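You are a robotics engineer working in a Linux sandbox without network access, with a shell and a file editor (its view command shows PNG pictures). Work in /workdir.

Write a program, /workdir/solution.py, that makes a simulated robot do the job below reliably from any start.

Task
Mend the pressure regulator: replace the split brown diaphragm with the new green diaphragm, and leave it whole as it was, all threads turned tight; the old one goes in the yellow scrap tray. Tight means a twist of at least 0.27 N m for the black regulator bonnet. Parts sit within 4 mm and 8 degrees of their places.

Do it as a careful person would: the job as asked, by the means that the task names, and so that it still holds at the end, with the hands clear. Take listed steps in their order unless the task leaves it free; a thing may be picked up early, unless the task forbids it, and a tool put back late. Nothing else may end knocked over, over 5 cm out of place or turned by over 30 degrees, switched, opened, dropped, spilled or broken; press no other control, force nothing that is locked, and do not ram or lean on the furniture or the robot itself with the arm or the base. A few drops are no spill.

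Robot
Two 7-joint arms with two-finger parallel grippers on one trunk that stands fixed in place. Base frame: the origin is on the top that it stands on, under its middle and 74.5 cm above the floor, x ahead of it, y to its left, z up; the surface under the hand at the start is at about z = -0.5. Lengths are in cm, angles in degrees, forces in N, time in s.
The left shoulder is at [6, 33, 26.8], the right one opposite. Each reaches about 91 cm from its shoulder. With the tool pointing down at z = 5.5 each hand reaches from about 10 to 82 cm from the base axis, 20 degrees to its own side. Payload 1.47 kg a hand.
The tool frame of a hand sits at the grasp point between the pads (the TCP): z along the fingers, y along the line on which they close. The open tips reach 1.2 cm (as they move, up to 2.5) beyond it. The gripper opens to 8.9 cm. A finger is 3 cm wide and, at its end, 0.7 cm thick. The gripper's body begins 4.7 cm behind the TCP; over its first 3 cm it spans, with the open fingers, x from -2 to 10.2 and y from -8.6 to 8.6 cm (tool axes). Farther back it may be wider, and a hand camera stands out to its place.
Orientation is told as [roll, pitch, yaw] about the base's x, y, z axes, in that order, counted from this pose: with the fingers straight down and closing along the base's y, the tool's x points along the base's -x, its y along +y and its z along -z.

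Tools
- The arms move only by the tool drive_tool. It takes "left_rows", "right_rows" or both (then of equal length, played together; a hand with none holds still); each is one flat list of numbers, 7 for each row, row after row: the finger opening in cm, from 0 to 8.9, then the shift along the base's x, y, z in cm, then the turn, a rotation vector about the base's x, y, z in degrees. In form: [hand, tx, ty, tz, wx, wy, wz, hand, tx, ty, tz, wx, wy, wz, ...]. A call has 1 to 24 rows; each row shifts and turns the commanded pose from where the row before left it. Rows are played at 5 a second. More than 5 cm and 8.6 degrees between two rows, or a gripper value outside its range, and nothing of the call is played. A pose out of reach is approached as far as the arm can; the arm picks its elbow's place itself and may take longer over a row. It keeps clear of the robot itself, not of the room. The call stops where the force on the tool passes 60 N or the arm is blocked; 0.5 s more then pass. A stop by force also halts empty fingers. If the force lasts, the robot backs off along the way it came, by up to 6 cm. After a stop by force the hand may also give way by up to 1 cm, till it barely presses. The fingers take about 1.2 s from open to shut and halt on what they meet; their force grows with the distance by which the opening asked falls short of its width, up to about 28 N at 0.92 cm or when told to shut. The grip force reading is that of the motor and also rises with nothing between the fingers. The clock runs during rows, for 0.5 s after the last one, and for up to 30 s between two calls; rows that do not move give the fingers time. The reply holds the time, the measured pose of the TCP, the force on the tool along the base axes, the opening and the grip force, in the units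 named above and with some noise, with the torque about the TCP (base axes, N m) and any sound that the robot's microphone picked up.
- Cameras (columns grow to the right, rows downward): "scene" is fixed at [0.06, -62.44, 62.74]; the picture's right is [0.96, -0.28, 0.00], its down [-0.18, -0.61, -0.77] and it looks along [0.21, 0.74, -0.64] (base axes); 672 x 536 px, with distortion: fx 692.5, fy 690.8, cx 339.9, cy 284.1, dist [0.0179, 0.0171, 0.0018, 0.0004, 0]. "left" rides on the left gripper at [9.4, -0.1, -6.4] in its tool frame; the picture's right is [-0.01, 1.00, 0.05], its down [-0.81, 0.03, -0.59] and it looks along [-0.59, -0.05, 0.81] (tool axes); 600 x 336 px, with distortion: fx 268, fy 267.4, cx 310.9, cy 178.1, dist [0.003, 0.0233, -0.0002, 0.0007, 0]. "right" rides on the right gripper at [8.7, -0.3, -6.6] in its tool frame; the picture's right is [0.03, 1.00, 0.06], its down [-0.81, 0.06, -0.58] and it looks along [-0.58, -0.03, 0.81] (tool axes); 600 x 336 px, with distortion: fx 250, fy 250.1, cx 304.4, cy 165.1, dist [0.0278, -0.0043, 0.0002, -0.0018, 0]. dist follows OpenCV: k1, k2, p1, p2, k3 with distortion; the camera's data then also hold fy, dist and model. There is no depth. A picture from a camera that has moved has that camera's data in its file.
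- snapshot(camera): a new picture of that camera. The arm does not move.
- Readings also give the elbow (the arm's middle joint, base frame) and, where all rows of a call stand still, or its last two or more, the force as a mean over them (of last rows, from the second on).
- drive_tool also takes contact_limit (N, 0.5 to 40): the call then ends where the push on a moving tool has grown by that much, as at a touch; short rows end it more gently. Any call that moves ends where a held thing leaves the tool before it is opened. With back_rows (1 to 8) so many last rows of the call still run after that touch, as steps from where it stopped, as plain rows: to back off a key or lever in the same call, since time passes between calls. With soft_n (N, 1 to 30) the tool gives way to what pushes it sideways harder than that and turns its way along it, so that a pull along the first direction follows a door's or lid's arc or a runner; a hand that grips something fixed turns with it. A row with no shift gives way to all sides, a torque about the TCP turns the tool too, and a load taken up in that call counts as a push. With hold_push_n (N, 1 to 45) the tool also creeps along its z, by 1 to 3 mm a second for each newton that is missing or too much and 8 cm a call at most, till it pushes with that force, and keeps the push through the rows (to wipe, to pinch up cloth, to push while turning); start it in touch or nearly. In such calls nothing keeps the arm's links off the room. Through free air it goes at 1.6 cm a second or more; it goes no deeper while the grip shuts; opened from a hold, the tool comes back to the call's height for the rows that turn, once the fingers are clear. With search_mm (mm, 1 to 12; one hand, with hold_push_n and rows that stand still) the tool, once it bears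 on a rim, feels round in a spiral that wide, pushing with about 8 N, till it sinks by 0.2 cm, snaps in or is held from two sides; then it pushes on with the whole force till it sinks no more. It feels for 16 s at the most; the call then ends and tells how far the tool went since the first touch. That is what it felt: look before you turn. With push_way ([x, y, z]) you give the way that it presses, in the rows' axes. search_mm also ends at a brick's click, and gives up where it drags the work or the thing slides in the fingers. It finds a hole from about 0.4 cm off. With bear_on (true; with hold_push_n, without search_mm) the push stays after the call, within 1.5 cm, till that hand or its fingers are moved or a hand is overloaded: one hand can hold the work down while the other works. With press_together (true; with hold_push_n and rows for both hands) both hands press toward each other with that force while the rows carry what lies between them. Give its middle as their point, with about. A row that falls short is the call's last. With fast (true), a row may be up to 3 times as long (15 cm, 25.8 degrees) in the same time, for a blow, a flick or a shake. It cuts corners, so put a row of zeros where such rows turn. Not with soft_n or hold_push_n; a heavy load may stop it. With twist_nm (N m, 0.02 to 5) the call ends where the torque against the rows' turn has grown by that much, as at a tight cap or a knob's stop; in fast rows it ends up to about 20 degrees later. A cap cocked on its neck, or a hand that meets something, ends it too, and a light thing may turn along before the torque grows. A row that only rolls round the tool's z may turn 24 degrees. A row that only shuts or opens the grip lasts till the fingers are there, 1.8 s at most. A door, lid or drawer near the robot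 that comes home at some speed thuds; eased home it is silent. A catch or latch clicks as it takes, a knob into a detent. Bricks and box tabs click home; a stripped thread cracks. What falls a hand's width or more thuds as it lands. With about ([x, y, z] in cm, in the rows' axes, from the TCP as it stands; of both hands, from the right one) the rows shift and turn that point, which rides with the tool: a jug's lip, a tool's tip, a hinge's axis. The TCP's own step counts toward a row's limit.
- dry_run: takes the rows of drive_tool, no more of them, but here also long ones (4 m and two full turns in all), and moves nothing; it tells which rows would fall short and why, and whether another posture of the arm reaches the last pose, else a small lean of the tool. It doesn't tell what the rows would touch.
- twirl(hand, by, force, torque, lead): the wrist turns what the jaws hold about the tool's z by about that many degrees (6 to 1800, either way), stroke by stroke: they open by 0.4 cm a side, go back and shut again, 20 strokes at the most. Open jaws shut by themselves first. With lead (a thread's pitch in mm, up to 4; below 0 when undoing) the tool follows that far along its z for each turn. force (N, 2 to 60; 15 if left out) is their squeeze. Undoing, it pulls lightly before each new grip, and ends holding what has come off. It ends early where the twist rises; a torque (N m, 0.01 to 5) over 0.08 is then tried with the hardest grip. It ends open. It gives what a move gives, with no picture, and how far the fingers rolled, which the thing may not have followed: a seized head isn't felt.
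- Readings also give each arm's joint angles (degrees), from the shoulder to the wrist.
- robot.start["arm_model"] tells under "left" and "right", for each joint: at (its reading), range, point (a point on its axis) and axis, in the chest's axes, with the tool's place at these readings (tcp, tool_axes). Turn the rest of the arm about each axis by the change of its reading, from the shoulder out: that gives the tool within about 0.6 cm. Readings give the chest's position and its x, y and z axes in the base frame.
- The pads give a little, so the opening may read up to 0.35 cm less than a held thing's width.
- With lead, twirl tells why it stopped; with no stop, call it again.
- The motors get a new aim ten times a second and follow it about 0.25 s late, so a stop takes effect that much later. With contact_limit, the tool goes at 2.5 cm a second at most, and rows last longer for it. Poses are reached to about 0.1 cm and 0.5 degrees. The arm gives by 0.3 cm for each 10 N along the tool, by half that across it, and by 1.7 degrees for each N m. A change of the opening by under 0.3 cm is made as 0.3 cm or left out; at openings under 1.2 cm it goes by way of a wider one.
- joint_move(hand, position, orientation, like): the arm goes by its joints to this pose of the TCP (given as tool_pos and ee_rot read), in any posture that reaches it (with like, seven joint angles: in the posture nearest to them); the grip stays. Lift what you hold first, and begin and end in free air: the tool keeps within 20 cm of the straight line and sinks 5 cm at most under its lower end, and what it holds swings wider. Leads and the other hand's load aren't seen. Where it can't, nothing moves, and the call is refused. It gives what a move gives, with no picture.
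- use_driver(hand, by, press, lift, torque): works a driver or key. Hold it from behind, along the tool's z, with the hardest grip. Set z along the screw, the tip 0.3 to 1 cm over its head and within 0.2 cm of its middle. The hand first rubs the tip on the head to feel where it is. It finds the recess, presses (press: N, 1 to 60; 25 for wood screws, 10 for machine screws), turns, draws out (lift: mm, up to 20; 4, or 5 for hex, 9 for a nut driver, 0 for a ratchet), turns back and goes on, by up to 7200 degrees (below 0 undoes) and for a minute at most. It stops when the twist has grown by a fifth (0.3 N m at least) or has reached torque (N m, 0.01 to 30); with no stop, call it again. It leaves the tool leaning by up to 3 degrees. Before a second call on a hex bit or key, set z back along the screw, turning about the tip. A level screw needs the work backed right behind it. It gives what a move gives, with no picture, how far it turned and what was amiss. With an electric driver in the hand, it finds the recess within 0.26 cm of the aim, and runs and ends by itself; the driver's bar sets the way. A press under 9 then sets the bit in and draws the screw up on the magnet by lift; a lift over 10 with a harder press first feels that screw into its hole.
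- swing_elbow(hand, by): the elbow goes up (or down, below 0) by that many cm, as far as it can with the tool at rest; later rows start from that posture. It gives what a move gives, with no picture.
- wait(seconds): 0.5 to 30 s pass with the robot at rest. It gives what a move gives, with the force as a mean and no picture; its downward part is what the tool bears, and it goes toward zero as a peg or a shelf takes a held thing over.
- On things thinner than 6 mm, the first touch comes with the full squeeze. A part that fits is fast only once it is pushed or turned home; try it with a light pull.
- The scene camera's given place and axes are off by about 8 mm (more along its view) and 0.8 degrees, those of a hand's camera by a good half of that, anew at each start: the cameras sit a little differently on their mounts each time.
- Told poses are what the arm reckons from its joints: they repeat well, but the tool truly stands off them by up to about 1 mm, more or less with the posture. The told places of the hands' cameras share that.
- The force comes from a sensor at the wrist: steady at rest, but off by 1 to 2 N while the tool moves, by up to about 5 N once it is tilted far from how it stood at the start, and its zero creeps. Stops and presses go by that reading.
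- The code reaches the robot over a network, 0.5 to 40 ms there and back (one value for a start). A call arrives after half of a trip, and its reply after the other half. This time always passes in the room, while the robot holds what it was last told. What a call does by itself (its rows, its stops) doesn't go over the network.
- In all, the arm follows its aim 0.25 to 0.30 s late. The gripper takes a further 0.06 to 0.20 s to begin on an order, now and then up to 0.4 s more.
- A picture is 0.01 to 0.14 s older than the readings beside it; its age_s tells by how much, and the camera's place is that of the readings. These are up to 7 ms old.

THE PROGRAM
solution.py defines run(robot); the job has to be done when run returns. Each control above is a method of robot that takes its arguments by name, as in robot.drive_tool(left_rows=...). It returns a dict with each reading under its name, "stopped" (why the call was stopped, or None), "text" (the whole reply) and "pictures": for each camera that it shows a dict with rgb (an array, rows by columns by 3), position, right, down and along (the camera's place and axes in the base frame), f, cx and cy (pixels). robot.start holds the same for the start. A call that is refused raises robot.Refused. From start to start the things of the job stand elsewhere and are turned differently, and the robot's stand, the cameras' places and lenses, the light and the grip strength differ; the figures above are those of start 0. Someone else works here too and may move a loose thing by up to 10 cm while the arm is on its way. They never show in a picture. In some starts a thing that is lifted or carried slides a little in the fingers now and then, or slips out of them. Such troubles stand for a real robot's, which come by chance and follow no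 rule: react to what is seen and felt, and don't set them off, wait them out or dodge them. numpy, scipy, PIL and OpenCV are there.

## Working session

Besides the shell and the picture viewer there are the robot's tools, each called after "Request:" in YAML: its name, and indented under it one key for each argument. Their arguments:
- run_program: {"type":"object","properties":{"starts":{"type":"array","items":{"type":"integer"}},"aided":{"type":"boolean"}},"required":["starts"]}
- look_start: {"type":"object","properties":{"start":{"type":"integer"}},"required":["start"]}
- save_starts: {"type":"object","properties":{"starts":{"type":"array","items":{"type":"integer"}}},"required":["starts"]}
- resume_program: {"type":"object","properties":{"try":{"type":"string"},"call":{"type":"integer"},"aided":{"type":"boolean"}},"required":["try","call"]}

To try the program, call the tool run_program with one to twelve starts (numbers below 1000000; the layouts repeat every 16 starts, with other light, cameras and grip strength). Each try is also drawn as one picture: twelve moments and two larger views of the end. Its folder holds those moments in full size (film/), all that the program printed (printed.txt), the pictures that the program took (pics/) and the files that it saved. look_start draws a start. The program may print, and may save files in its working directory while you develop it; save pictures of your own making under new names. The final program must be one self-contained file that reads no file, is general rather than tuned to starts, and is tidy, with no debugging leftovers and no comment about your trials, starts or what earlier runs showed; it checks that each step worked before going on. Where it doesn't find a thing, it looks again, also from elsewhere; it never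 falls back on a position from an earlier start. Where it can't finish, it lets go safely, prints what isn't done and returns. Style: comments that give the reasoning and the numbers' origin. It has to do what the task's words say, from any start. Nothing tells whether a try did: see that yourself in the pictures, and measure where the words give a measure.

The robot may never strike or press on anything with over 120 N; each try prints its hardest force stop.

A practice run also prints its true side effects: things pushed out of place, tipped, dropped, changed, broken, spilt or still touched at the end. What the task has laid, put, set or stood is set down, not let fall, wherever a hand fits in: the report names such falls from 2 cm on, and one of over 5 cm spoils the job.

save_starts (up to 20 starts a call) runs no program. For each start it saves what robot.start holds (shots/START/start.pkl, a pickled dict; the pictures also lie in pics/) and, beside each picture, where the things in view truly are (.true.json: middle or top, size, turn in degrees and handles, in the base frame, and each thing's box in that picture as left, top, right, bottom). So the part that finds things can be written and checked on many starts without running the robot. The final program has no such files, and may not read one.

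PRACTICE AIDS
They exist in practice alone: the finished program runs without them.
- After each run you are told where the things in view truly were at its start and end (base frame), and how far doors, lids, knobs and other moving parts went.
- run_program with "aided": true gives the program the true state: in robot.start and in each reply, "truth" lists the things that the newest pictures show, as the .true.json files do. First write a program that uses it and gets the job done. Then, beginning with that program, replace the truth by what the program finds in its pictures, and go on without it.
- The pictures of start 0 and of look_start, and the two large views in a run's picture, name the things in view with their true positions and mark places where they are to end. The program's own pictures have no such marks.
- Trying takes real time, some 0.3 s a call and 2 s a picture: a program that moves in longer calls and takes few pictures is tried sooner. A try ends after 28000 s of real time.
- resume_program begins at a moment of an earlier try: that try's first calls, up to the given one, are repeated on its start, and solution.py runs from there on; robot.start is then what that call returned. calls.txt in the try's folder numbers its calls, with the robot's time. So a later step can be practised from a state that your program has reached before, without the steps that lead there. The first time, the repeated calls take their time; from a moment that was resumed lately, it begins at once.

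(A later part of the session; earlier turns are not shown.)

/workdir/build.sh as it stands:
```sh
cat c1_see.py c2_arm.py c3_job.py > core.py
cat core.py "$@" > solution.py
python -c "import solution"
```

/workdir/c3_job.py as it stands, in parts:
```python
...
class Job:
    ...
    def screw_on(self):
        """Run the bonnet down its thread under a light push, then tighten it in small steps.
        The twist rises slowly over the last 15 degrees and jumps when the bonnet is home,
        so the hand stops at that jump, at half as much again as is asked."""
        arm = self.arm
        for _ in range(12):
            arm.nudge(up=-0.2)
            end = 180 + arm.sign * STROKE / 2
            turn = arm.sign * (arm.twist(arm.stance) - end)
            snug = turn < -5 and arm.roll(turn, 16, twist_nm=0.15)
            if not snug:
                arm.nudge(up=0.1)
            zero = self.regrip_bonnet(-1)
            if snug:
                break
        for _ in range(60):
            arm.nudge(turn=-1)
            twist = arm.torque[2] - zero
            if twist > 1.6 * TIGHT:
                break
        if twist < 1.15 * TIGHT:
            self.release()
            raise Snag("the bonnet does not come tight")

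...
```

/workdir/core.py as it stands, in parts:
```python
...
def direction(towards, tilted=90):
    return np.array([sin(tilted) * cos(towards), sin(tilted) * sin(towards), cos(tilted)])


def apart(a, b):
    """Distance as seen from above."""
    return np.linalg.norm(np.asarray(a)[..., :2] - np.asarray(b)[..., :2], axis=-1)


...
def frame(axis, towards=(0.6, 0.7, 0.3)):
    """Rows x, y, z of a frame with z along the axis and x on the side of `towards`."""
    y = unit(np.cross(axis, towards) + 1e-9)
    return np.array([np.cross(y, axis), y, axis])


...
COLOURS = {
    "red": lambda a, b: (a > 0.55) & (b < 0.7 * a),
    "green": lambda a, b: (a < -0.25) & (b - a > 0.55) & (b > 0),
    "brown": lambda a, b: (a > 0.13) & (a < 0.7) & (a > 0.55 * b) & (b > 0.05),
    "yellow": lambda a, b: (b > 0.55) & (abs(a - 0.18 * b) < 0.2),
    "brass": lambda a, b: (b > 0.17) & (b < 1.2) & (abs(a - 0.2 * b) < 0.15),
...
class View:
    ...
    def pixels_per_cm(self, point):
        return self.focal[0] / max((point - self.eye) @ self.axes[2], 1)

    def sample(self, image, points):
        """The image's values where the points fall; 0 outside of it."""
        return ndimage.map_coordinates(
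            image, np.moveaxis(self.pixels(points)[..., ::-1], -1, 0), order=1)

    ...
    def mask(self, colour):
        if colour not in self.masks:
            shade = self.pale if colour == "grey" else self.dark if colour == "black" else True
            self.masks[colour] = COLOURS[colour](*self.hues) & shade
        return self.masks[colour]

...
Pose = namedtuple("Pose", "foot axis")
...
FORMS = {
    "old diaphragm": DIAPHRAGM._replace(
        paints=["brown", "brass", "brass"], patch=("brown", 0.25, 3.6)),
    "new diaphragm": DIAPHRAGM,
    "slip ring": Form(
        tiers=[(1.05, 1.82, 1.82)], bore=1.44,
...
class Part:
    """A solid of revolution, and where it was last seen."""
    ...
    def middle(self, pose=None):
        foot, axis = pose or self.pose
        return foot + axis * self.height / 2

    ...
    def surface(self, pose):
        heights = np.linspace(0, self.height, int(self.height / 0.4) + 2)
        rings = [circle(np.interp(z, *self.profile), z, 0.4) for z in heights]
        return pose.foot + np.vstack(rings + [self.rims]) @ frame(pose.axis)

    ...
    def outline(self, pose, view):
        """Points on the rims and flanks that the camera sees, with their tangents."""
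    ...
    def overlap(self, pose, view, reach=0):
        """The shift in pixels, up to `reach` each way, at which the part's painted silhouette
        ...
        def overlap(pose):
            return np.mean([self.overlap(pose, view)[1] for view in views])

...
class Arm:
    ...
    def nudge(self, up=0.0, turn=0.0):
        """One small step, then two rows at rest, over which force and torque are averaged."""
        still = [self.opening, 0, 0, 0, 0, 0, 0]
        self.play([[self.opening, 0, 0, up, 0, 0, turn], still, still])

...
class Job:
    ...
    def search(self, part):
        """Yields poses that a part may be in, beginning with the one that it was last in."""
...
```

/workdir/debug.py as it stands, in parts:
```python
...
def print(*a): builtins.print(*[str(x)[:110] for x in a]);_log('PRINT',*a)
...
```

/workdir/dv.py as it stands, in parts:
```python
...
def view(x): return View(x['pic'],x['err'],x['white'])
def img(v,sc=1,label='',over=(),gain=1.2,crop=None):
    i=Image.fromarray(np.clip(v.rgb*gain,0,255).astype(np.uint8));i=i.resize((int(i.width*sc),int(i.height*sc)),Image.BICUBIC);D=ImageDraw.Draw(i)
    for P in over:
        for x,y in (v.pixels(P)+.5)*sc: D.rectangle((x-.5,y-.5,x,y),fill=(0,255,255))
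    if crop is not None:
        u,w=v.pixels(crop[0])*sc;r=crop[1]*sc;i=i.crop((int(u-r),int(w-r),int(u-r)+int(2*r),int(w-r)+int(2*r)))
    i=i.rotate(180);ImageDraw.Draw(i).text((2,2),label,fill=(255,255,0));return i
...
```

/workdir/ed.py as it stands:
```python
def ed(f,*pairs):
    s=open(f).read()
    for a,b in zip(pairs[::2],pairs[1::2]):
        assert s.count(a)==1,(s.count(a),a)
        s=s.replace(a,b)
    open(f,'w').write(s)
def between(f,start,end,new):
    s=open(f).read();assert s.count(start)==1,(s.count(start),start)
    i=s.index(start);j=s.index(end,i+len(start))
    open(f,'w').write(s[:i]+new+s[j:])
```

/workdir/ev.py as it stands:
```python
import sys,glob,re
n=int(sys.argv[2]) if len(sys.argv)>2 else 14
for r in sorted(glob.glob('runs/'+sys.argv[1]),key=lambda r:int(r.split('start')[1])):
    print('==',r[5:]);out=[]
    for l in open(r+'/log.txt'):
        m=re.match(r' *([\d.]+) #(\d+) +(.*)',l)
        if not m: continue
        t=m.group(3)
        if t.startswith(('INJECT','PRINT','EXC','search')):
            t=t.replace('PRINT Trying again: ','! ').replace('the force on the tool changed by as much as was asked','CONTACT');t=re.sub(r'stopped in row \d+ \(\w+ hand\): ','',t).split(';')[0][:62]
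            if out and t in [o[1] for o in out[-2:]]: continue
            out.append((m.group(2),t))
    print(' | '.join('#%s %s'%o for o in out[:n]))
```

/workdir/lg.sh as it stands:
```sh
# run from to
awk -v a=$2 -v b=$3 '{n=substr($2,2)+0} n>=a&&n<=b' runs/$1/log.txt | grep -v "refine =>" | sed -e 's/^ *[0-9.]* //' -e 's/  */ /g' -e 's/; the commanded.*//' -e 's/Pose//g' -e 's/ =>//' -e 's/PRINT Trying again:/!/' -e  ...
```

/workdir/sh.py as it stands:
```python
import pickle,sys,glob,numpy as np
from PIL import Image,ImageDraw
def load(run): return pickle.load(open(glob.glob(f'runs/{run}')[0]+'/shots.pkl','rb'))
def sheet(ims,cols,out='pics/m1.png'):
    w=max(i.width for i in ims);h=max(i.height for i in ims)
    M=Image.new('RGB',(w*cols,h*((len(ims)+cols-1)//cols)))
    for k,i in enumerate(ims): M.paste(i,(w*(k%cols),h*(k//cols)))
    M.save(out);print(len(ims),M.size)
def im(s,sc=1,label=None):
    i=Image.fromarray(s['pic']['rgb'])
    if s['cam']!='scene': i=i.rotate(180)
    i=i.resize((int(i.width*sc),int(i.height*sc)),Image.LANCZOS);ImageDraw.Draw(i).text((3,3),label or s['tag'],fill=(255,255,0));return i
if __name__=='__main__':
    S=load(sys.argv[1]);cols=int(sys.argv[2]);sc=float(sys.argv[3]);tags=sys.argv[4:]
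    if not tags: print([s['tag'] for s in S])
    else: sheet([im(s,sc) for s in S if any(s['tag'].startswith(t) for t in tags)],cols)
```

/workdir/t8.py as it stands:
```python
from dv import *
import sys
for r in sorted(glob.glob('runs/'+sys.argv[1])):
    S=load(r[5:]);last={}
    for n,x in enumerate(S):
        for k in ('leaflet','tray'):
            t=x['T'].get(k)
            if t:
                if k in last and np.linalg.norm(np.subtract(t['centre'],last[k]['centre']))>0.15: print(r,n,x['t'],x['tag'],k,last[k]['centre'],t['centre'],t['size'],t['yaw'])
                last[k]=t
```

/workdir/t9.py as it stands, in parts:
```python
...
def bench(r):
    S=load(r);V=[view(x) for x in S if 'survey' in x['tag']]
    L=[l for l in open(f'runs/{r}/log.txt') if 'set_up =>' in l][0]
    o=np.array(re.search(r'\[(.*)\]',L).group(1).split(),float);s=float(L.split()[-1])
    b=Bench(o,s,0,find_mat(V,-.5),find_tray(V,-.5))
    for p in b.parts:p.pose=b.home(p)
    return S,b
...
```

```bash
cd /workdir && grep -l "heard: pop" runs/*/log.txt; f=$(grep -l "heard: pop" runs/*/log.txt); grep -B5 -A3 "heard: pop" $f | cut -c1-170; for r in runs/0[123]*; do [ -f $r/log.txt ] && echo $r $(grep "nudge =>" $r/log.txt | awk '{print $NF}' | sort -n | tail -1); done | awk '$2>0.8 || ($2>0.2 && $2<0.42)'; grep "nudge =>" runs/030_start68/log.txt | tail -30 | awk '{printf "%s ",$NF}'; echo; grep "nudge =>" runs/030_start69/log.txt | tail -30 | awk '{printf "%s ",$NF}'
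```

```text
runs/019_start9/log.txt
 159.0 #114   nudge => St([26.43 15.5  11.17] y7 p0) [-1.9  2.9 -4.6] 0.01
 160.2 #115   nudge => St([26.43 15.5  11.17] y7 p0) [-3.2 -0.1  1.4] 0.01
 168.1 #121   nudge => St([26.55 15.46 11.14] y127 p0) [ 1.6  2.6 -3.2] -0.01
 172.1 #123   nudge => St([26.44 15.46 11.4 ] y7 p0) [-1.6  2.4 -0.8] 0.01
 172.1 #123  park
 174.0 #126    > heard: pop
 174.0 #126    > stopped in row 5 (right hand): the held thing left the tool; the commanded pose is now the measured one
 174.0 #126 PRINT Trying again: stopped in row 5 (right hand): the held thing left the tool; the commanded pose is now the measured one
 174.0 #126 park
runs/016_start0 0.34
runs/018_start5 0.81
runs/018_start8 0.85
runs/026_start30 0.83
runs/026_start37 0.85
runs/027_start55 1.09
runs/028_start58 0.96
runs/029_start62 0.86
runs/029_start63 0.82
-0.05 -0.03 -0.01 -0.03 -0.02 -0.02 -0.01 -0.02 0.00 0.01 0.01 -0.02 -0.05 -0.01 -0.03 -0.01 0.19 0.19 0.21 0.19 0.22 0.23 0.23 0.21 0.23 0.20 0.24 0.22 0.41 0.43 
0.02 0.00 0.02 0.01 0.00 0.02 0.01 0.02 0.00 -0.02 -0.03 -0.01 -0.04 0.00 -0.03 -0.01 -0.04 -0.02 0.12 0.14 0.15 0.17 0.14 0.17 0.15 0.16 0.16 0.14 0.21 0.75 
```

```bash
cd /workdir && python - <<'E'
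from ed import *
ed('c3_job.py','''        for _ in range(60):
            arm.nudge(turn=-1)
''','''        for _ in range(100):
            arm.nudge(turn=-0.5)  # against a hard stop, the arm's give makes this 0.3 N m
''')
E
sh build.sh debug.py chaos.py
```

```text
(no output)
```

Request:
run_program:
  starts: [49,59,65,75,76,79,80,83,84,85,88,93]
  aided: true

```text
start 49: the program ran to its end; ended at 1293 s after 1161 calls; force stops 0; side effects: none; picture: runs/031_start49/film.png
truly, at the start (base frame, cm): new green diaphragm middle [26.2, -14.2, -0.1], turned 40.0 degrees; black regulator bonnet middle [20.8, 14.4, 7.9], turned -86.0 degrees; red adjusting cap middle [20.8, 14.4, 11.6], turned -86.0 degrees; yellow scrap tray top [17.3, -2.1, -0.5], turned -81.0 degrees; regulator leaflet middle [44.1, 16.4, 12.8], turned -86.0 degrees
truly, at the end (base frame, cm): new green diaphragm middle [20.8, 14.5, 5.4], turned 120.0 degrees; black regulator bonnet middle [20.8, 14.4, 7.9], turned -179.0 degrees; red adjusting cap middle [20.8, 14.4, 11.6], turned -179.0 degrees; yellow scrap tray top [17.3, -2.1, -0.5], turned -81.0 degrees
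The regulator is mended and the old diaphragm is in the tray.

start 59: the program ran to its end; ended at 1292 s after 1107 calls; force stops 0; side effects: none; picture: runs/031_start59/film.png
truly, at the start (base frame, cm): new green diaphragm middle [39.1, -25.8, 0.4], turned 118.0 degrees; black regulator bonnet middle [29.6, -29.7, 8.3], turned -94.0 degrees; red adjusting cap middle [29.6, -29.7, 12.1], turned -94.0 degrees; yellow scrap tray top [26.4, -47.8, -0.1], turned -172.0 degrees; regulator leaflet middle [53.7, -25.4, 12.9], turned -92.0 degrees; yellow scrap tray middle [26.4, -47.8, 0.6], turned -172.0 degrees; red hose plug middle [28.5, 8.4, 0.3], turned -97.0 degrees; red hose plug middle [27.3, 20.5, 0.3], turned -69.0 degrees; yellow hose plug middle [34.0, 24.6, 0.3], turned -94.0 degrees
truly, at the end (base frame, cm): black regulator bonnet middle [29.6, -29.7, 8.3], turned -90.0 degrees; red adjusting cap middle [29.6, -29.7, 12.1], turned -90.0 degrees; split brown diaphragm middle [26.5, -47.9, 0.7], turned -133.0 degrees; yellow scrap tray top [26.4, -47.8, -0.1], turned -172.0 degrees; regulator leaflet middle [53.8, -25.4, 12.9], turned -92.0 degrees; yellow scrap tray middle [26.4, -47.8, 0.6], turned -172.0 degrees
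The regulator is mended and the old diaphragm is in the tray.

start 65: the program ran to its end; ended at 691 s after 637 calls; force stops 0; side effects: wr split was dropped, not set down; picture: runs/031_start65/film.png
truly, at the start (base frame, cm): new green diaphragm middle [26.2, -14.2, -0.1], turned 40.0 degrees; black regulator bonnet middle [20.8, 14.4, 7.9], turned -86.0 degrees; red adjusting cap middle [20.8, 14.4, 11.6], turned -86.0 degrees; yellow scrap tray top [17.3, -2.1, -0.5], turned -81.0 degrees; regulator leaflet middle [44.1, 16.4, 12.8], turned -86.0 degrees; yellow scrap tray middle [17.3, -2.1, 0.2], turned -81.0 degrees
truly, at the end (base frame, cm): new green diaphragm middle [26.2, -14.2, -0.1], turned 40.0 degrees; black regulator bonnet middle [28.9, -0.9, 3.0], turned -104.0 degrees; red adjusting cap middle [28.9, -0.9, 6.7], turned -104.0 degrees; split brown diaphragm middle [23.4, 9.1, 1.0], turned 99.0 degrees; yellow scrap tray top [17.3, -2.1, -0.5], turned -81.0 degrees
Stopped: stopped in row 15 (right hand): the force on the tool changed by as much as was asked; the commanded pose now lies on the row's line, as far

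start 75: the program ran to its end; ended at 795 s after 691 calls; force stops 0; side effects: none; picture: runs/031_start75/film.png
truly, at the start (base frame, cm): new green diaphragm middle [39.1, -25.8, 0.4], turned 118.0 degrees; black regulator bonnet middle [29.6, -29.7, 8.3], turned -94.0 degrees; red adjusting cap middle [29.6, -29.7, 12.1], turned -94.0 degrees; yellow scrap tray top [26.4, -47.8, -0.1], turned -172.0 degrees; yellow scrap tray middle [26.4, -47.8, 0.6], turned -172.0 degrees; regulator leaflet middle [53.7, -25.4, 12.9], turned -92.0 degrees
truly, at the end (base frame, cm): black regulator bonnet middle [29.6, -29.7, 8.3], turned -70.0 degrees; red adjusting cap middle [29.6, -29.7, 12.1], turned -70.0 degrees; split brown diaphragm middle [26.6, -47.9, 0.7], turned -137.0 degrees; yellow scrap tray top [26.4, -47.8, -0.1], turned -172.0 degrees; regulator leaflet middle [53.7, -25.4, 12.9], turned -92.0 degrees; yellow scrap tray middle [26.4, -47.8, 0.6], turned -172.0 degrees
The regulator is mended and the old diaphragm is in the tray.

start 76: the program ran to its end; ended at 1096 s after 921 calls; force stops 0; side effects: none; picture: runs/031_start76/film.png
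truly, at the start (base frame, cm): new green diaphragm middle [43.8, -24.9, 0.2], turned 60.0 degrees; black regulator bonnet middle [35.8, -23.6, 8.2], turned -89.0 degrees; red adjusting cap middle [35.8, -23.6, 12.0], turned -89.0 degrees; yellow scrap tray top [37.8, -42.5, -0.3], turned -76.0 degrees; regulator leaflet middle [59.7, -25.4, 12.7], turned -88.0 degrees; yellow scrap tray middle [37.8, -42.5, 0.4], turned -76.0 degrees; red hose plug middle [32.8, 18.7, 0.1], turned -93.0 degrees; red hose plug middle [32.9, 24.0, 0.1], turned -96.0 degrees; red air hose middle [23.2, 21.9, -0.2]
truly, at the end (base frame, cm): black regulator bonnet middle [35.8, -23.6, 8.2], turned -144.0 degrees; red adjusting cap middle [35.8, -23.6, 12.0], turned -144.0 degrees; split brown diaphragm middle [37.9, -42.5, 0.6], turned 117.0 degrees; yellow scrap tray top [37.8, -42.5, -0.3], turned -76.0 degrees; yellow scrap tray middle [37.8, -42.5, 0.4], turned -76.0 degrees; regulator leaflet middle [60.0, -25.9, 12.7], turned -89.0 degrees
The regulator is mended and the old diaphragm is in the tray.

start 79: the program ran to its end; ended at 2025 s after 1782 calls; force stops 0; side effects: none; picture: runs/031_start79/film.png
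truly, at the start (base frame, cm): new green diaphragm middle [30.1, 20.5, 0.1], turned -178.0 degrees; black regulator bonnet middle [31.3, 0.2, 8.3], turned -89.0 degrees; red adjusting cap middle [31.3, 0.2, 12.2], turned -89.0 degrees; yellow scrap tray top [30.8, -23.4, -0.4], turned -47.0 degrees; regulator leaflet middle [55.3, -0.6, 12.1], turned -88.0 degrees; yellow scrap tray middle [30.8, -23.4, 0.3], turned -47.0 degrees
truly, at the end (base frame, cm): new green diaphragm middle [31.3, 0.2, 5.8], turned 165.0 degrees; white slip ring middle [31.4, 0.1, 5.8], turned -17.0 degrees; yellow range spring middle [31.3, 0.2, 7.1], turned -87.0 degrees; black regulator bonnet middle [31.3, 0.2, 8.3], turned 118.0 degrees; red adjusting cap middle [31.3, 0.2, 12.2], turned 118.0 degrees; split brown diaphragm middle [31.0, -23.3, 0.5], turned -154.0 degrees; yellow scrap tray top [30.9, -23.4, -0.4], turned -47.0 degrees; yellow scrap tray middle [30.9, -23.4, 0.3], turned -47.0 degrees
The regulator is mended and the old diaphragm is in the tray.

start 80: the program ran to its end; ended at 940 s after 838 calls; force stops 0; side effects: none; picture: runs/031_start80/film.png
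truly, at the start (base frame, cm): new green diaphragm middle [14.7, 1.9, 0.3], turned -161.0 degrees; black regulator bonnet middle [29.2, 6.2, 7.9], turned -89.0 degrees; red adjusting cap middle [29.2, 6.2, 11.5], turned -89.0 degrees; yellow scrap tray top [27.6, -7.2, -0.1], turned -18.0 degrees; regulator leaflet middle [52.1, 1.2, 12.8], turned -86.0 degrees; yellow scrap tray middle [27.6, -7.2, 0.7], turned -18.0 degrees; red hose plug middle [31.0, 47.7, 0.2], turned -54.0 degrees
truly, at the end (base frame, cm): new green diaphragm middle [29.3, 6.2, 5.6], turned -118.0 degrees; black regulator bonnet middle [29.2, 6.2, 7.9], turned -61.0 degrees; red adjusting cap middle [29.2, 6.2, 11.5], turned -61.0 degrees; yellow scrap tray top [27.6, -7.2, -0.1], turned -18.0 degrees
The regulator is mended and the old diaphragm is in the tray.

start 83: the program ran to its end; ended at 942 s after 841 calls; force stops 0; side effects: none; picture: runs/031_start83/film.png
truly, at the start (base frame, cm): new green diaphragm middle [13.7, -2.1, -0.1], turned -147.0 degrees; black regulator bonnet middle [33.3, -11.3, 7.7], turned -91.0 degrees; red adjusting cap middle [33.3, -11.3, 11.3], turned -91.0 degrees; yellow scrap tray top [15.2, -16.7, -0.4], turned 147.0 degrees; regulator leaflet middle [54.3, -19.9, 12.0], turned -95.0 degrees; red hose plug middle [38.3, 26.7, -0.1], turned -84.0 degrees; yellow scrap tray middle [15.2, -16.7, 0.2], turned 147.0 degrees
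truly, at the end (base frame, cm): new green diaphragm middle [33.2, -11.4, 5.3], turned 40.0 degrees; black regulator bonnet middle [33.3, -11.3, 7.7], turned -78.0 degrees; red adjusting cap middle [33.3, -11.3, 11.3], turned -78.0 degrees; split brown diaphragm middle [15.2, -16.9, 0.3], turned -40.0 degrees; yellow scrap tray top [15.2, -16.6, -0.4], turned 147.0 degrees; regulator leaflet middle [54.3, -19.9, 12.0], turned -95.0 degrees
The regulator is mended and the old diaphragm is in the tray.

start 84: the program ran to its end; ended at 848 s after 1001 calls; force stops 0; side effects: none; picture: runs/031_start84/film.png
truly, at the start (base frame, cm): new green diaphragm middle [22.0, -26.3, 0.6], turned 161.0 degrees; black regulator bonnet middle [37.5, -22.9, 8.3], turned -89.0 degrees; red adjusting cap middle [37.5, -22.9, 11.9], turned -89.0 degrees; yellow scrap tray top [44.3, -41.8, 0.3], turned -75.0 degrees; yellow scrap tray middle [44.3, -41.8, 0.9], turned -75.0 degrees; red hose plug middle [36.9, 23.5, 0.6], turned -90.0 degrees; regulator leaflet middle [63.2, -31.4, 12.5], turned -88.0 degrees
truly, at the end (base frame, cm): black regulator bonnet middle [37.5, -22.9, 8.3], turned 135.0 degrees; red adjusting cap middle [37.5, -22.9, 11.9], turned 135.0 degrees; split brown diaphragm middle [44.3, -41.9, 1.0], turned -121.0 degrees; yellow scrap tray top [44.3, -41.8, 0.3], turned -75.0 degrees; yellow scrap tray middle [44.3, -41.8, 0.9], turned -75.0 degrees; regulator leaflet middle [63.2, -31.4, 12.5], turned -88.0 degrees
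The regulator is mended and the old diaphragm is in the tray.

start 85: the program ran to its end; ended at 1701 s after 1552 calls; force stops 0; side effects: none; picture: runs/031_start85/film.png
truly, at the start (base frame, cm): new green diaphragm middle [23.0, -13.9, 0.8], turned 166.0 degrees; black regulator bonnet middle [26.0, 17.9, 8.9], turned -86.0 degrees; red adjusting cap middle [26.0, 17.9, 12.7], turned -86.0 degrees; regulator leaflet middle [49.6, 23.9, 12.9], turned -88.0 degrees; yellow scrap tray middle [23.8, -3.7, 1.0], turned -68.0 degrees
truly, at the end (base frame, cm): new green diaphragm middle [25.9, 17.9, 6.4], turned -61.0 degrees; white slip ring middle [26.0, 18.0, 6.4], turned -56.0 degrees; yellow range spring middle [26.0, 18.0, 7.7], turned -86.0 degrees; brass spring seat middle [26.0, 18.0, 10.8], turned -9.0 degrees; thrust bearing middle [26.0, 18.0, 10.8], turned -9.0 degrees; black regulator bonnet middle [26.0, 17.9, 8.9], turned 75.0 degrees; red adjusting cap middle [26.0, 17.9, 12.7], turned 75.0 degrees; split brown diaphragm middle [23.6, -3.9, 1.2], turned -107.0 degrees; yellow scrap tray top [23.5, -3.9, 0.4], turned -66.0 degrees
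The regulator is mended and the old diaphragm is in the tray.

start 88: the program ran to its end; ended at 3047 s after 2834 calls; force stops 0; side effects: none; picture: runs/031_start88/film.png
truly, at the start (base frame, cm): new green diaphragm middle [1.0, 14.0, 0.7], turned 177.0 degrees; black regulator bonnet middle [26.5, 6.5, 9.0], turned -95.0 degrees; red adjusting cap middle [26.5, 6.5, 12.9], turned -95.0 degrees; yellow scrap tray top [26.3, -10.6, 0.3], turned 24.0 degrees; regulator leaflet middle [51.1, 2.4, 13.0], turned -97.0 degrees; yellow scrap tray middle [26.3, -10.6, 0.9], turned 24.0 degrees
truly, at the end (base frame, cm): white slip ring middle [26.5, 6.5, 6.4], turned 65.0 degrees; yellow range spring middle [26.5, 6.5, 7.8], turned 172.0 degrees; black regulator bonnet middle [14.4, 8.3, 2.2], turned 65.0 degrees; red adjusting cap middle [18.1, 7.3, 1.5], turned 65.0 degrees; split brown diaphragm middle [41.6, 28.1, 1.1], turned -10.0 degrees; yellow scrap tray top [40.7, 29.1, 0.3], turned 80.0 degrees; yellow scrap tray middle [40.7, 29.1, 0.9], turned 80.0 degrees; red hose plug middle [32.5, 50.0, 0.6], turned -70.0 degrees; yellow air hose middle [22.7, 64.6, 0.3]; regulator leaflet middle [51.1, 2.4, 13.0], turned -97.0 degrees
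Stopped: the spring seat has moved. Not in place or not tight: spring seat, bonnet.
The hand could not be drawn back: there is no free way.

start 93: the program ran to its end; ended at 1206 s after 1252 calls; force stops 0; side effects: none; picture: runs/031_start93/film.png
truly, at the start (base frame, cm): new green diaphragm middle [5.9, -16.6, 0.7], turned -144.0 degrees; black regulator bonnet middle [22.2, 15.5, 9.1], turned -85.0 degrees; red adjusting cap middle [22.2, 15.5, 13.1], turned -85.0 degrees; yellow scrap tray top [28.2, 3.1, 0.2], turned 179.0 degrees; regulator leaflet middle [39.3, 30.0, 12.7], turned -88.0 degrees; yellow scrap tray middle [28.2, 3.1, 0.8], turned 179.0 degrees
truly, at the end (base frame, cm): new green diaphragm middle [22.3, 15.5, 6.5], turned -154.0 degrees; black regulator bonnet middle [22.2, 15.5, 9.1], turned 91.0 degrees; red adjusting cap middle [22.2, 15.5, 13.1], turned 91.0 degrees; split brown diaphragm middle [28.1, 3.1, 1.0], turned 149.0 degrees; yellow scrap tray top [28.2, 3.1, 0.2], turned 179.0 degrees
The regulator is mended and the old diaphragm is in the tray.
```

```bash
cd /workdir && python ev.py '031_*' 24 | sed 's/ Pose([^|]*//g; s/| #[0-9]* ! drop [a-z ]*//g'; sh lg.sh 031_start65 335 480 175 | grep -v "dry l" | head -24
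```

```text
== 031_start49
#205 INJECT <bonnet>| #395 INJECT <slip ring>| #477 INJECT <old diaphragm>| #565 INJECT <new diaphragm>| #928 ! the bonnet slipped | #1156 PRINT The regulator is mended and the old diaphragm is in the 
== 031_start59
#161 INJECT <bonnet>| #343 INJECT <old diaphragm>| #523 INJECT <spring>| #694 INJECT <spring seat>| #862 ! the held thing left the tool | #1102 PRINT The regulator is mended and the old diaphragm is in the 
== 031_start65
#198 INJECT <bonnet>| #268 INJECT <spring>| #347 INJECT <old diaphragm>| #422 ! CONTACT | #627 PRINT Stopped: CONTACT
== 031_start75
#148 INJECT <bonnet>| #317 INJECT <slip ring>| #686 PRINT The regulator is mended and the old diaphragm is in the 
== 031_start76
#182 INJECT <spring seat>| #330 INJECT <old diaphragm>| #769 INJECT <bonnet>| #916 PRINT The regulator is mended and the old diaphragm is in the 
== 031_start79
#349 INJECT <old diaphragm>| #483 INJECT <new diaphragm>| #571 INJECT <slip ring>| #1166 INJECT <spring seat>| #1399 ! the held thing left the tool | #1777 PRINT The regulator is mended and the old diaphragm is in the 
== 031_start80
#190 INJECT <bonnet>| #391 INJECT <old diaphragm>| #833 PRINT The regulator is mended and the old diaphragm is in the 
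== 031_start83
#189 INJECT <bonnet>| #391 INJECT <new diaphragm>| #525 INJECT <slip ring>| #836 PRINT The regulator is mended and the old diaphragm is in the 
== 031_start84
#589 INJECT <new diaphragm>| #832 INJECT <bonnet>| #991 PRINT The regulator is mended and the old diaphragm is in the 
== 031_start85
#187 INJECT <bonnet>| #359 INJECT <old diaphragm>| #483 ! CONTACT | #549 ! the fingers missed the old diaphragm | #796 INJECT <new diaphragm>| #935 ! the new diaphragm does not go in | #1105 INJECT <spring seat>| #1546 PRINT The regulator is mended and the old diaphragm is in the 
== 031_start88
#181 INJECT <bonnet>| #559 ! the held thing left the tool | #635 INJECT <old diaphragm>| #819 INJECT <new diaphragm>| #890 ! CONTACT | #939 ! the held thing left the tool | #1186 INJECT <slip ring>| #1504 INJECT <spring>| #1921 ! the fingers missed the spring seat | #2131 ! the held thing left the tool | #2485 ! the spring seat has moved | #2584 ! CONTACT | #2826 PRINT Stopped: the spring seat has moved. Not in place or not  | #2834 PRINT The hand could not be drawn back: there is no free way.
== 031_start93
#200 INJECT <bonnet>| #424 INJECT <old diaphragm>| #713 INJECT <new diaphragm>| #746 ! there is no free way | #749 ! the arm fell short | #881 ! the spring has moved | #1247 PRINT The regulator is mended and the old diaphragm is in the 
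#341 take <old diaphragm> gap 1.16 N 24.30 w 1.15 F [-0.6 0.5 0.8] [ 65. 18. 8. 121. -4. 41. -117.]
#347 INJECT <old diaphragm> ([18.37 5.28 9.41] t0 h42)
#347 ! drop old diaphragm
#359 locate <old diaphragm> (0.09 ([20.63 6.67 0.8 ] t107 h79)) (V51 V52) true [23.4 9.1 1. ] -0.60 136
#390 fit_any_way_up <old diaphragm> (0.64 ([23.22 9.12 1.42] t136 h35)) (V55 V56)
#404 locate <old diaphragm> (0.45 ([23.24 9.1 1.27] t137 h38)) (V57 V58) true [23.4 9.1 1. ] -0.60 136
#412 find_tray [16.9 -2.2 -0.53] 18.43 [3.95 5.69]
#413 scrap <old diaphragm>
#414 best_grasp (St([24.23 8.77 2.58] y-23 p0) 3.23 4.83 [2.63 2.13 1.63 1.13 0.63 0.13] ([-1.04 -0.08 -1.31] t137 h61) 0 False)
#422 ! stopped in row 14 (right hand): CONTACT
#440 locate <old diaphragm> (0.45 ([23.24 9.09 1.22] t137 h37)) (V60 V61) true [23.4 9.1 1. ] -0.60 136
#452 find_tray [16.53 -2.14 -0.53] 11.31 [3.43 5.44]
#453 scrap <old diaphragm>
#454 best_grasp (St([24.12 8.56 2.53] y-38 p0) 3.00 4.60 [2.4 1.9 1.4 0.9 0.4] ([-1.02 -0.11 -1.31] t137 h75) 0 False)
#462 ! stopped in row 15 (right hand): CONTACT
```

```bash
cd /workdir && cat dv.py | head -30; sh lg.sh 031_start65 462 630 175 | grep "best_grasp\|stopped in"; grep "refine" runs/031_start65/log.txt | tail -3 | cut -c1-150; sh lg.sh 031_start88 2440 2600 185 | grep -v "dry l" | head -20; grep "refine" runs/031_start88/log.txt | tail -6 | cut -c1-170
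```

```text
import pickle,glob,sys,numpy as np
from PIL import Image,ImageDraw
from sh import load,sheet
from core import *
def view(x): return View(x['pic'],x['err'],x['white'])
def img(v,sc=1,label='',over=(),gain=1.2,crop=None):
    i=Image.fromarray(np.clip(v.rgb*gain,0,255).astype(np.uint8));i=i.resize((int(i.width*sc),int(i.height*sc)),Image.BICUBIC);D=ImageDraw.Draw(i)
    for P in over:
        for x,y in (v.pixels(P)+.5)*sc: D.rectangle((x-.5,y-.5,x,y),fill=(0,255,255))
    if crop is not None:
        u,w=v.pixels(crop[0])*sc;r=crop[1]*sc;i=i.crop((int(u-r),int(w-r),int(u-r)+int(2*r),int(w-r)+int(2*r)))
    i=i.rotate(180);ImageDraw.Draw(i).text((2,2),label,fill=(255,255,0));return i
if __name__=='__main__':
    S=load(sys.argv[1]);sheet([img(view(S[int(n)]),float(sys.argv[3]),n+' '+S[int(n)]['tag']) for n in sys.argv[4:]],int(sys.argv[2]))
#462 ! stopped in row 15 (right hand): CONTACT
#500 best_grasp (St([24.23 8.75 2.58] y-23 p0) 3.20 4.80 [2.6 2.1 1.6 1.1 0.6 0.1] ([-1.04 -0.08 -1.31] t137 h63) 0 False)
#508 ! stopped in row 13 (right hand): CONTACT
#546 best_grasp (St([24.1 8.55 2.59] y-38 p0) 2.95 4.55 [2.35 1.85 1.35 0.85 0.35] ([-1.02 -0.12 -1.31] t137 h79) 0 False)
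#552 ! stopped in row 15 (right hand): CONTACT
#580 best_grasp (St([24.21 8.78 2.59] y-23 p0) 3.24 4.84 [2.64 2.14 1.64 1.14 0.64 0.14] ([-1.04 -0.08 -1.31] t137 h60) 0 False)
#589 ! stopped in row 14 (right hand): CONTACT
#620 best_grasp (St([22.78 7.78 2.66] y-113 p45) 3.60 5.20 [3. 2.5 2. 1.5 1. 0.5 0. ] ([-0.01 -0.1 -1.93] t162 h74) 45 False)
#627 PRINT Stopped: stopped in row 15 (right hand): CONTACT
 345.8 #296    refine => <slip ring> (0.54 Pose([20.64 14.44  4.88] t0 h0)) (V44) true [20.8 14.4  5.4] 4.90 0
 384.4 #334    refine => <old diaphragm> (0.65 Pose([20.65 14.44  4.6 ] t0 h0)) (V49) true [20.8 14.4  5.4] 4.60 0
 386.1 #336    refine => <old diaphragm> (0.58 Pose([20.67 14.46  4.6 ] t0 h0)) (V50) true [20.8 14.4  5.4] 4.60 0
#2440 swing_to right St([ 20.09 -59.47 49.99] y-152 p0) [-58. -24. -2. 94. -1. 110. -89.]
#2442 swing_to right St([-11.18 -57.53 59.99] y145 p0) [-119. -8. -5. 58. -1. 130. -89.]
#2442 stand_back right [-119. -8. -5. 58. -1. 130. -89.]
#2443 swing_to left St([19.95 59.51 50.04] y152 p-0) [-138. 54. 144. 89. -40. 132. -38.]
#2444 swing_to left St([34.04 32.9 39.91] y35 p0) [-90. 65. 144. 116. -38. 118. -92.]
#2444 come_forward left [-90. 65. 144. 116. -38. 118. -92.]
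#2461 locate <spring> (0.65 ([26.47 6.46 6.07] t0 h0)) (V278 V279) true [26.5 6.5 7.8] 6.00 180
#2462 put_on <spring seat>
#2463 dry short: row 10, 11, 12 (row 10: the arm would meet the robot's body; short by 0.0 cm and 27.0 degrees; another posture of the arm reaches the last pose)
#2466 dry short: row 10, 11 (row 10: the arm would meet the robot's body; short by 14.3 cm and 0.0 degrees; another posture of the arm reaches the last pose)
#2467 dry short: row 7, 8, 9, 10, 11, 12 (row 7: the arm would meet the robot's body; short by 0.0 cm and 4.0 degrees; another posture of the arm reaches the last pose)
#2468 dry short: row 11, 12 (row 11: the arm would meet the robot's body; short by 14.0 cm and 0.0 degrees; another posture of the arm reaches the last pose)
#2470 dry short: row 12, 14 (row 12: the arm would meet the robot's body; short by 0.0 cm and 6.0 degrees; another posture of the arm reaches the last pose)
#2471 best_grasp (St([37.58 35.16 2.7 ] y321 p-35) 2.43 4.03 (1.99) ([ 1.05 0. -2.56] t68 h-180) 66.00 False)
#2472 dry short: row 12, 14 (row 12: the arm would meet the robot's body; short by 0.0 cm and 6.0 degrees; another posture of the arm reaches the last pose)
#2485 ! the spring seat has moved
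#2501 locate <spring seat> (0.31 ([38.63 34.34 0.1 ] t6 h-56)) (V281 V282) true [15.3 8.1 1.9] -0.10 101
#2514 locate <spring> (0.64 ([26.46 6.44 6.07] t0 h0)) (V283 V284) true [26.5 6.5 7.8] 6.00 180
#2515 put_on <spring seat>
#2516 best_grasp (St([38.76 34.15 3.34] y124 p-3) 2.43 4.03 (1.99) ([ 0.06 0. -3.25] t3 h180) 3.04 False)
2328.8 #2199    refine => <spring seat> (0.33 Pose([29.18 -7.63  2.75] t150 h53)) (V253) true [15.3  8.1  1.9] -0.10 101
2330.6 #2201    refine => <spring seat> (0.33 Pose([28.86 -7.76  2.75] t150 h53)) (V254) true [15.3  8.1  1.9] -0.10 101
2682.1 #2485    refine => <spring seat> (0.20 Pose([40.66 32.55  1.21] t103 h141)) (V280) true [15.3  8.1  1.9] -0.10 101
2728.5 #2524    refine => <spring seat> (0.13 Pose([38.5  33.82  0.1 ] t6 h-56)) (V285) true [15.3  8.1  1.9] -0.10 101
2780.9 #2583    refine => <spring seat> (0.33 Pose([39.4  33.69  1.35] t103 h139)) (V290) true [15.3  8.1  1.9] -0.10 101
3045.6 #2826    refine => <spring seat> (0.10 Pose([40.52 33.28  0.83] t103 h145)) (V313) true [15.3  8.1  1.9] -0.10 101
```

```bash
cd /workdir && cat > t21.py <<'E'
from dv import *
S=load('031_start65');b=pickle.load(open('runs/031_start65/bench.pkl','rb'))
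F=b['fixed'];F=F[apart(F,b['origin'])<8.5];F=F[F[:,2]>b['origin'][2]+.8]
c=np.array([22.5,10.5,2.])
I=[img(view(S[n]),2.2,str(n),crop=(c,70)) for n in (57,58)]+[img(view(S[n]),2.2,str(n),over=[F[F[:,2]>b['origin'][2]+3.3]],crop=(c,70)) for n in (57,58)]
S=load('031_start88');c=np.array([39,34,1.])
I+=[img(view(S[n]),2.2,str(n),crop=(c,70)) for n in (280,281,282,290)]
sheet(I,4)
E
python t21.py
```

```text
8 (1232, 616)
```

View /workdir/pics/m1.png

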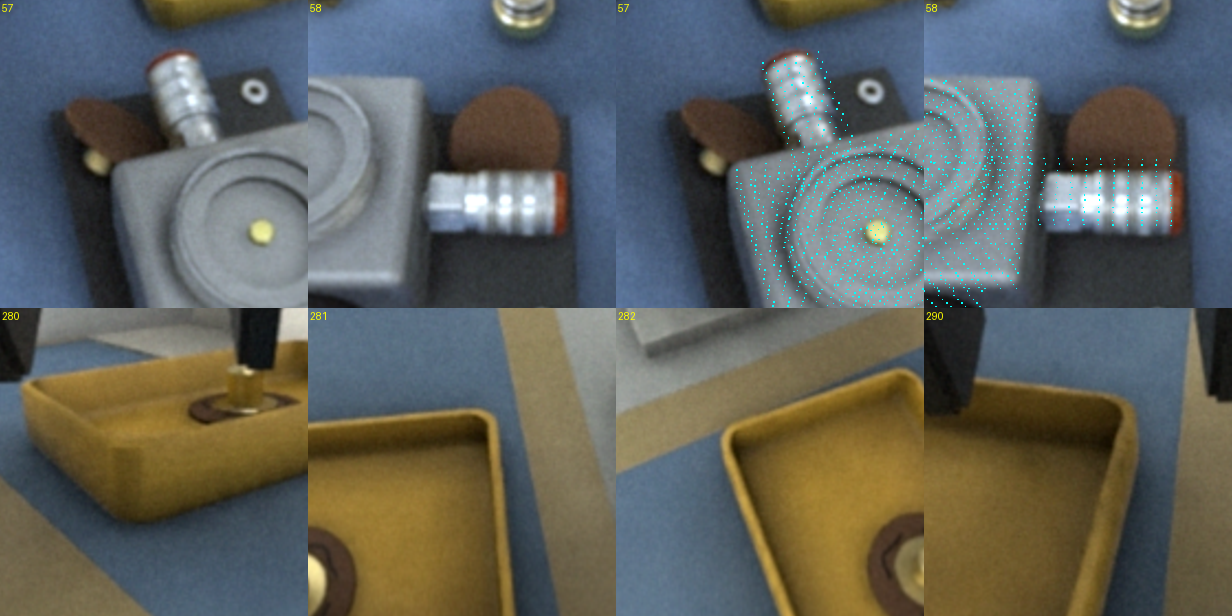

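```bash
cd /workdir && cat > t22.py <<'E'
import glob,re,numpy as np,pickle
from core import *
rows=[]
for r in sorted(glob.glob('runs/0[23]*')):
    if int(r[5:8])<25: continue
    for l in open(r+'/log.txt'):
        m=re.search(r'#(\d+) +locate => <(.*)> \((\S+) Pose\(\[(.*?)\] t(\d+) h(\S+)\)\) \(V(\d+) V(\d+)\) true \[(.*)\] (\S+) (\S+)',l)
        if not m: continue
        n,name,match,foot,t,h,v0,v1,c,fz,tt=m.groups()
        foot=np.array(foot.split(),float);c=np.array(c.split(),float);ax=direction(float(h),float(t))
        p=Part(name,FORMS[name],1.05);d=np.linalg.norm(p.middle(Pose(foot,ax))-c)
        rows.append((r[5:],int(n),name,float(match),foot,ax,int(v0),int(v1),d,float(t),float(tt)))
pickle.dump(rows,open('locs.pkl','wb'))
for name in FORMS:
    R=[x for x in rows if x[2]==name]
    T=np.array([x[3] for x in R if x[8]<1.2]);F=sorted([(x[3],x[0],x[1]) for x in R if x[8]>3],reverse=True)
    print(name,len(T),np.sort(T)[:14],np.percentile(T,[10,50]));print('   F',[(a,b[1:3]+'_'+b[9:],c) for a,b,c in F[:12] if a>.2])
E
python t22.py; python t8.py '0[23]*' | tail -32 | cut -c1-150
```

```text
old diaphragm 256 [0.45 0.45 0.45 0.45 0.45 0.47 0.47 0.53 0.55 0.55 0.55 0.56 0.57 0.58] [0.6  0.65]
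   F [(0.63, '27_61', 410)]
new diaphragm 285 [0.04 0.04 0.05 0.05 0.05 0.19 0.19 0.2  0.21 0.22 0.24 0.24 0.24 0.25] [0.584 0.68 ]
   F [(0.66, '27_61', 553)]
slip ring 250 [0.25 0.54 0.55 0.55 0.55 0.55 0.56 0.56 0.56 0.56 0.56 0.56 0.57 0.57] [0.59 0.67]
   F [(0.72, '28_50', 596), (0.69, '29_64', 690), (0.69, '27_61', 564), (0.66, '27_61', 355), (0.62, '28_49', 1152), (0.59, '28_49', 1028), (0.58, '28_62', 993), (0.58, '28_49', 1090), (0.58, '28_49', 952), (0.54, '28_49', 1189), (0.54, '28_49', 786), (0.54, '28_49', 567)]
spring 358 [0.49 0.55 0.56 0.57 0.57 0.57 0.58 0.58 0.58 0.58 0.58 0.59 0.59 0.59] [0.61 0.67]
   F [(0.25, '31_59', 535), (0.25, '26_47', 642), (0.23, '25_34', 518)]
spring seat 368 [0.13 0.17 0.3  0.31 0.33 0.33 0.33 0.35 0.37 0.38 0.38 0.38 0.39 0.39] [0.41 0.52]
   F [(0.43, '28_63', 252), (0.42, '28_59', 1437), (0.42, '28_59', 1159), (0.4, '28_59', 831), (0.39, '28_59', 1300), (0.38, '31_88', 302), (0.38, '28_59', 691), (0.37, '31_88', 2158), (0.37, '28_59', 969), (0.36, '31_88', 1466), (0.35, '31_88', 2084), (0.34, '29_66', 1098)]
bonnet 278 [0.2  0.5  0.5  0.57 0.58 0.58 0.59 0.59 0.59 0.59 0.59 0.6  0.6  0.6 ] [0.61 0.65]
   F [(0.25, '29_59', 163)]Traceback (most recent call last):
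  File "/workdir/t8.py", line 4, in <module>
    S=load(r[5:]);last={}
  File "/workdir/sh.py", line 3, in load
    def load(run): return pickle.load(open(glob.glob(f'runs/{run}')[0]+'/shots.pkl','rb'))
                                      ~~~~^^^^^^^^^^^^^^^^^^^^^^^^^^^^^^^^^^^^^^^^^^^^^^^
FileNotFoundError: [Errno 2] No such file or directory: 'runs/020_start15/shots.pkl'
```

```bash
cd /workdir && cat > t23.py <<'E'
from dv import *
import os
rows=[x for x in pickle.load(open('locs.pkl','rb')) if x[2]=='spring seat' and (x[8]<1.2 or x[8]>3) and x[3]>.2]
out=[];last=None
for x in rows:
    if x[0]!=last:
        last=x[0];S=load(last);sc=float([l for l in open('runs/'+last+'/log.txt') if 'scale' in l][0].split()[-1])
    out.append((x,sc,[S[x[6]],S[x[7]]]))
pickle.dump(out,open('seats.pkl','wb'));print(len(out))
E
python t23.py; cat > t24.py <<'E'
from dv import *
D=pickle.load(open('seats.pkl','rb'))
F=sorted([d for d in D if d[0][8]>3],key=lambda d:-d[0][3]);T=sorted([d for d in D if d[0][8]<3],key=lambda d:d[0][3])
print(len(F),len(T));I=[]
for x,sc,ss in F[:24]+T[:12]:
    p=Part(x[2],FORMS[x[2]],sc);pose=Pose(x[4],x[5])
    for s in ss:
        v=view(s);k=v.pixels_per_cm(p.middle(pose))
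        I.append(img(v,18/k,'%s%.2f e%.2f c%.2f'%('TF'[int(x[8]>3)],x[3],v.match(*p.outline(pose,v)),p.overlap(pose,v)[1]),crop=(p.middle(pose),2.9*k)).resize((104,104)))
sheet(I,12)
E
python t24.py
```

```text
388
22 366
68 (1248, 624)
```

View /workdir/pics/m1.png

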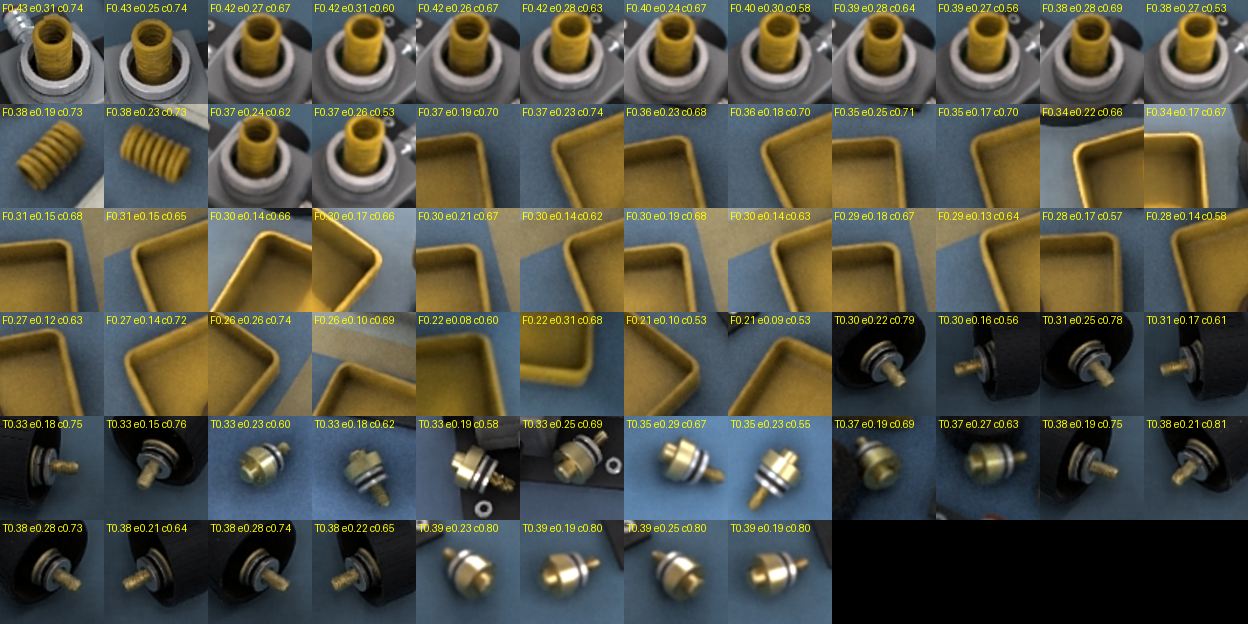

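```bash
cd /workdir && cat > t25.py <<'E'
from dv import *
np.set_printoptions(precision=2,suppress=True,linewidth=200)
D=pickle.load(open('seats.pkl','rb'));R=[]
for x,sc,ss in D:
    p=Part(x[2],FORMS[x[2]],sc);pose=Pose(x[4],x[5]);f=[]
    for s in ss:
        v=view(s);P=p.surface(pose)
        B=pose.foot+np.vstack(p.tier_rims[2:5])@frame(pose.axis)
        y=np.float32(v.mask('yellow'))
        f.append((v.sample(y,P).mean(),v.sample(y,B).mean()))
    f=np.array(f);R.append((x[8]>3,x[3],*f.min(0),*f.max(0),*f.mean(0)))
R=np.array(R);F=R[R[:,0]>0];T=R[R[:,0]==0]
for k,n in enumerate(['min all','min bearing','max all','max bearing','mean all','mean bearing']):
    print(n,'F',np.sort(F[:,2+k])[:8],'T',np.sort(T[:,2+k])[-8:],np.median(T[:,2+k]))
E
python t25.py
```

```text
min all F [0.35 0.66 0.67 0.68 0.68 0.72 0.75 0.76] T [0.03 0.03 0.03 0.03 0.03 0.04 0.07 0.07] 0.0081219426356256
min bearing F [0.39 0.53 0.59 0.6  0.71 0.73 0.77 0.78] T [0.01 0.01 0.01 0.01 0.01 0.02 0.02 0.02] 0.0
max all F [0.69 0.72 0.73 0.73 0.76 0.78 0.81 0.82] T [0.08 0.08 0.08 0.09 0.1  0.1  0.11 0.13] 0.022289281710982323
max bearing F [0.63 0.63 0.74 0.78 0.78 0.83 0.86 0.88] T [0.1  0.1  0.11 0.11 0.12 0.14 0.16 0.19] 0.0
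mean all F [0.61 0.68 0.7  0.71 0.72 0.73 0.76 0.77] T [0.05 0.05 0.05 0.05 0.06 0.08 0.08 0.08] 0.01709203515201807
mean bearing F [0.61 0.62 0.64 0.66 0.72 0.76 0.82 0.83] T [0.05 0.05 0.05 0.05 0.06 0.07 0.08 0.09] 0.0
```

```bash
cd /workdir && cat > t26.py <<'E'
from dv import *
import core,os
np.set_printoptions(precision=2,suppress=True,linewidth=200)
if not os.path.exists('discs.pkl'):
    rows=[x for x in pickle.load(open('locs.pkl','rb')) if 'diaph' in x[2] and x[8]<1.2 and x[3]>.4]
    out=[];last=None
    for x in rows:
        if x[0]!=last:
            last=x[0];S=load(last);sc=float([l for l in open('runs/'+last+'/log.txt') if 'scale' in l][0].split()[-1])
        out.append((x,sc,[S[x[6]]]))
    pickle.dump(out,open('discs.pkl','wb'))
D=pickle.load(open('seats.pkl','rb'))+pickle.load(open('discs.pkl','rb'));R=[]
L=(1.2,.85,.75,.65,.55)
for x,sc,ss in D:
    p=Part(x[2],FORMS[x[2]],sc);pose=Pose(x[4],x[5]);V=[view(s) for s in ss];m=[]
    for lim in L:
        core.COLOURS['brass']=lambda a,b:(b > 0.17) & (b < lim) & (abs(a - 0.2 * b) < 0.15)
        for v in V:v.masks.pop('brass',0)
        m.append(min(p.match(pose,v) for v in V))
    R.append((x[2]+' TF'[1+int(x[8]>3)],m))
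for k in sorted({r[0] for r in R}):
    M=np.array([r[1] for r in R if r[0]==k]);print(k,len(M))
    for i,lim in enumerate(L):
        s=np.sort(M[:,i]);print('  ',lim,s[::-1][:8] if k[-1]=='F' else s[:8],np.median(s).round(2))
E
OMP_NUM_THREADS=1 python t26.py
```

```text
new diaphragmT 267
   1.2 [0.56 0.59 0.6  0.6  0.6  0.6  0.6  0.6 ] 0.75
   0.85 [0.57 0.59 0.6  0.6  0.6  0.6  0.6  0.6 ] 0.75
   0.75 [0.57 0.58 0.6  0.6  0.6  0.6  0.6  0.6 ] 0.75
   0.65 [0.57 0.57 0.6  0.6  0.6  0.6  0.6  0.6 ] 0.74
   0.55 [0.56 0.57 0.59 0.59 0.59 0.6  0.6  0.6 ] 0.73
old diaphragmT 256
   1.2 [0.44 0.45 0.45 0.45 0.47 0.47 0.57 0.58] 0.7
   0.85 [0.44 0.45 0.45 0.45 0.47 0.47 0.57 0.58] 0.71
   0.75 [0.44 0.45 0.45 0.45 0.47 0.47 0.57 0.58] 0.71
   0.65 [0.44 0.45 0.45 0.45 0.47 0.47 0.57 0.57] 0.71
   0.55 [0.44 0.45 0.45 0.45 0.47 0.47 0.55 0.57] 0.71
spring seatF 22
   1.2 [0.43 0.42 0.42 0.4  0.39 0.38 0.37 0.37] 0.34
   0.85 [0.39 0.39 0.39 0.38 0.36 0.36 0.33 0.3 ] 0.28
   0.75 [0.38 0.38 0.38 0.36 0.36 0.35 0.29 0.27] 0.24
   0.65 [0.37 0.36 0.35 0.34 0.34 0.34 0.25 0.24] 0.19
   0.55 [0.34 0.34 0.33 0.33 0.33 0.32 0.22 0.22] 0.16
spring seatT 366
   1.2 [0.3  0.32 0.33 0.33 0.33 0.35 0.36 0.37] 0.52
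   0.85 [0.3  0.32 0.33 0.33 0.33 0.35 0.36 0.37] 0.53
   0.75 [0.3  0.32 0.33 0.33 0.33 0.35 0.36 0.37] 0.53
   0.65 [0.3  0.32 0.33 0.33 0.33 0.35 0.36 0.37] 0.54
   0.55 [0.29 0.32 0.33 0.33 0.33 0.35 0.36 0.37] 0.54
```

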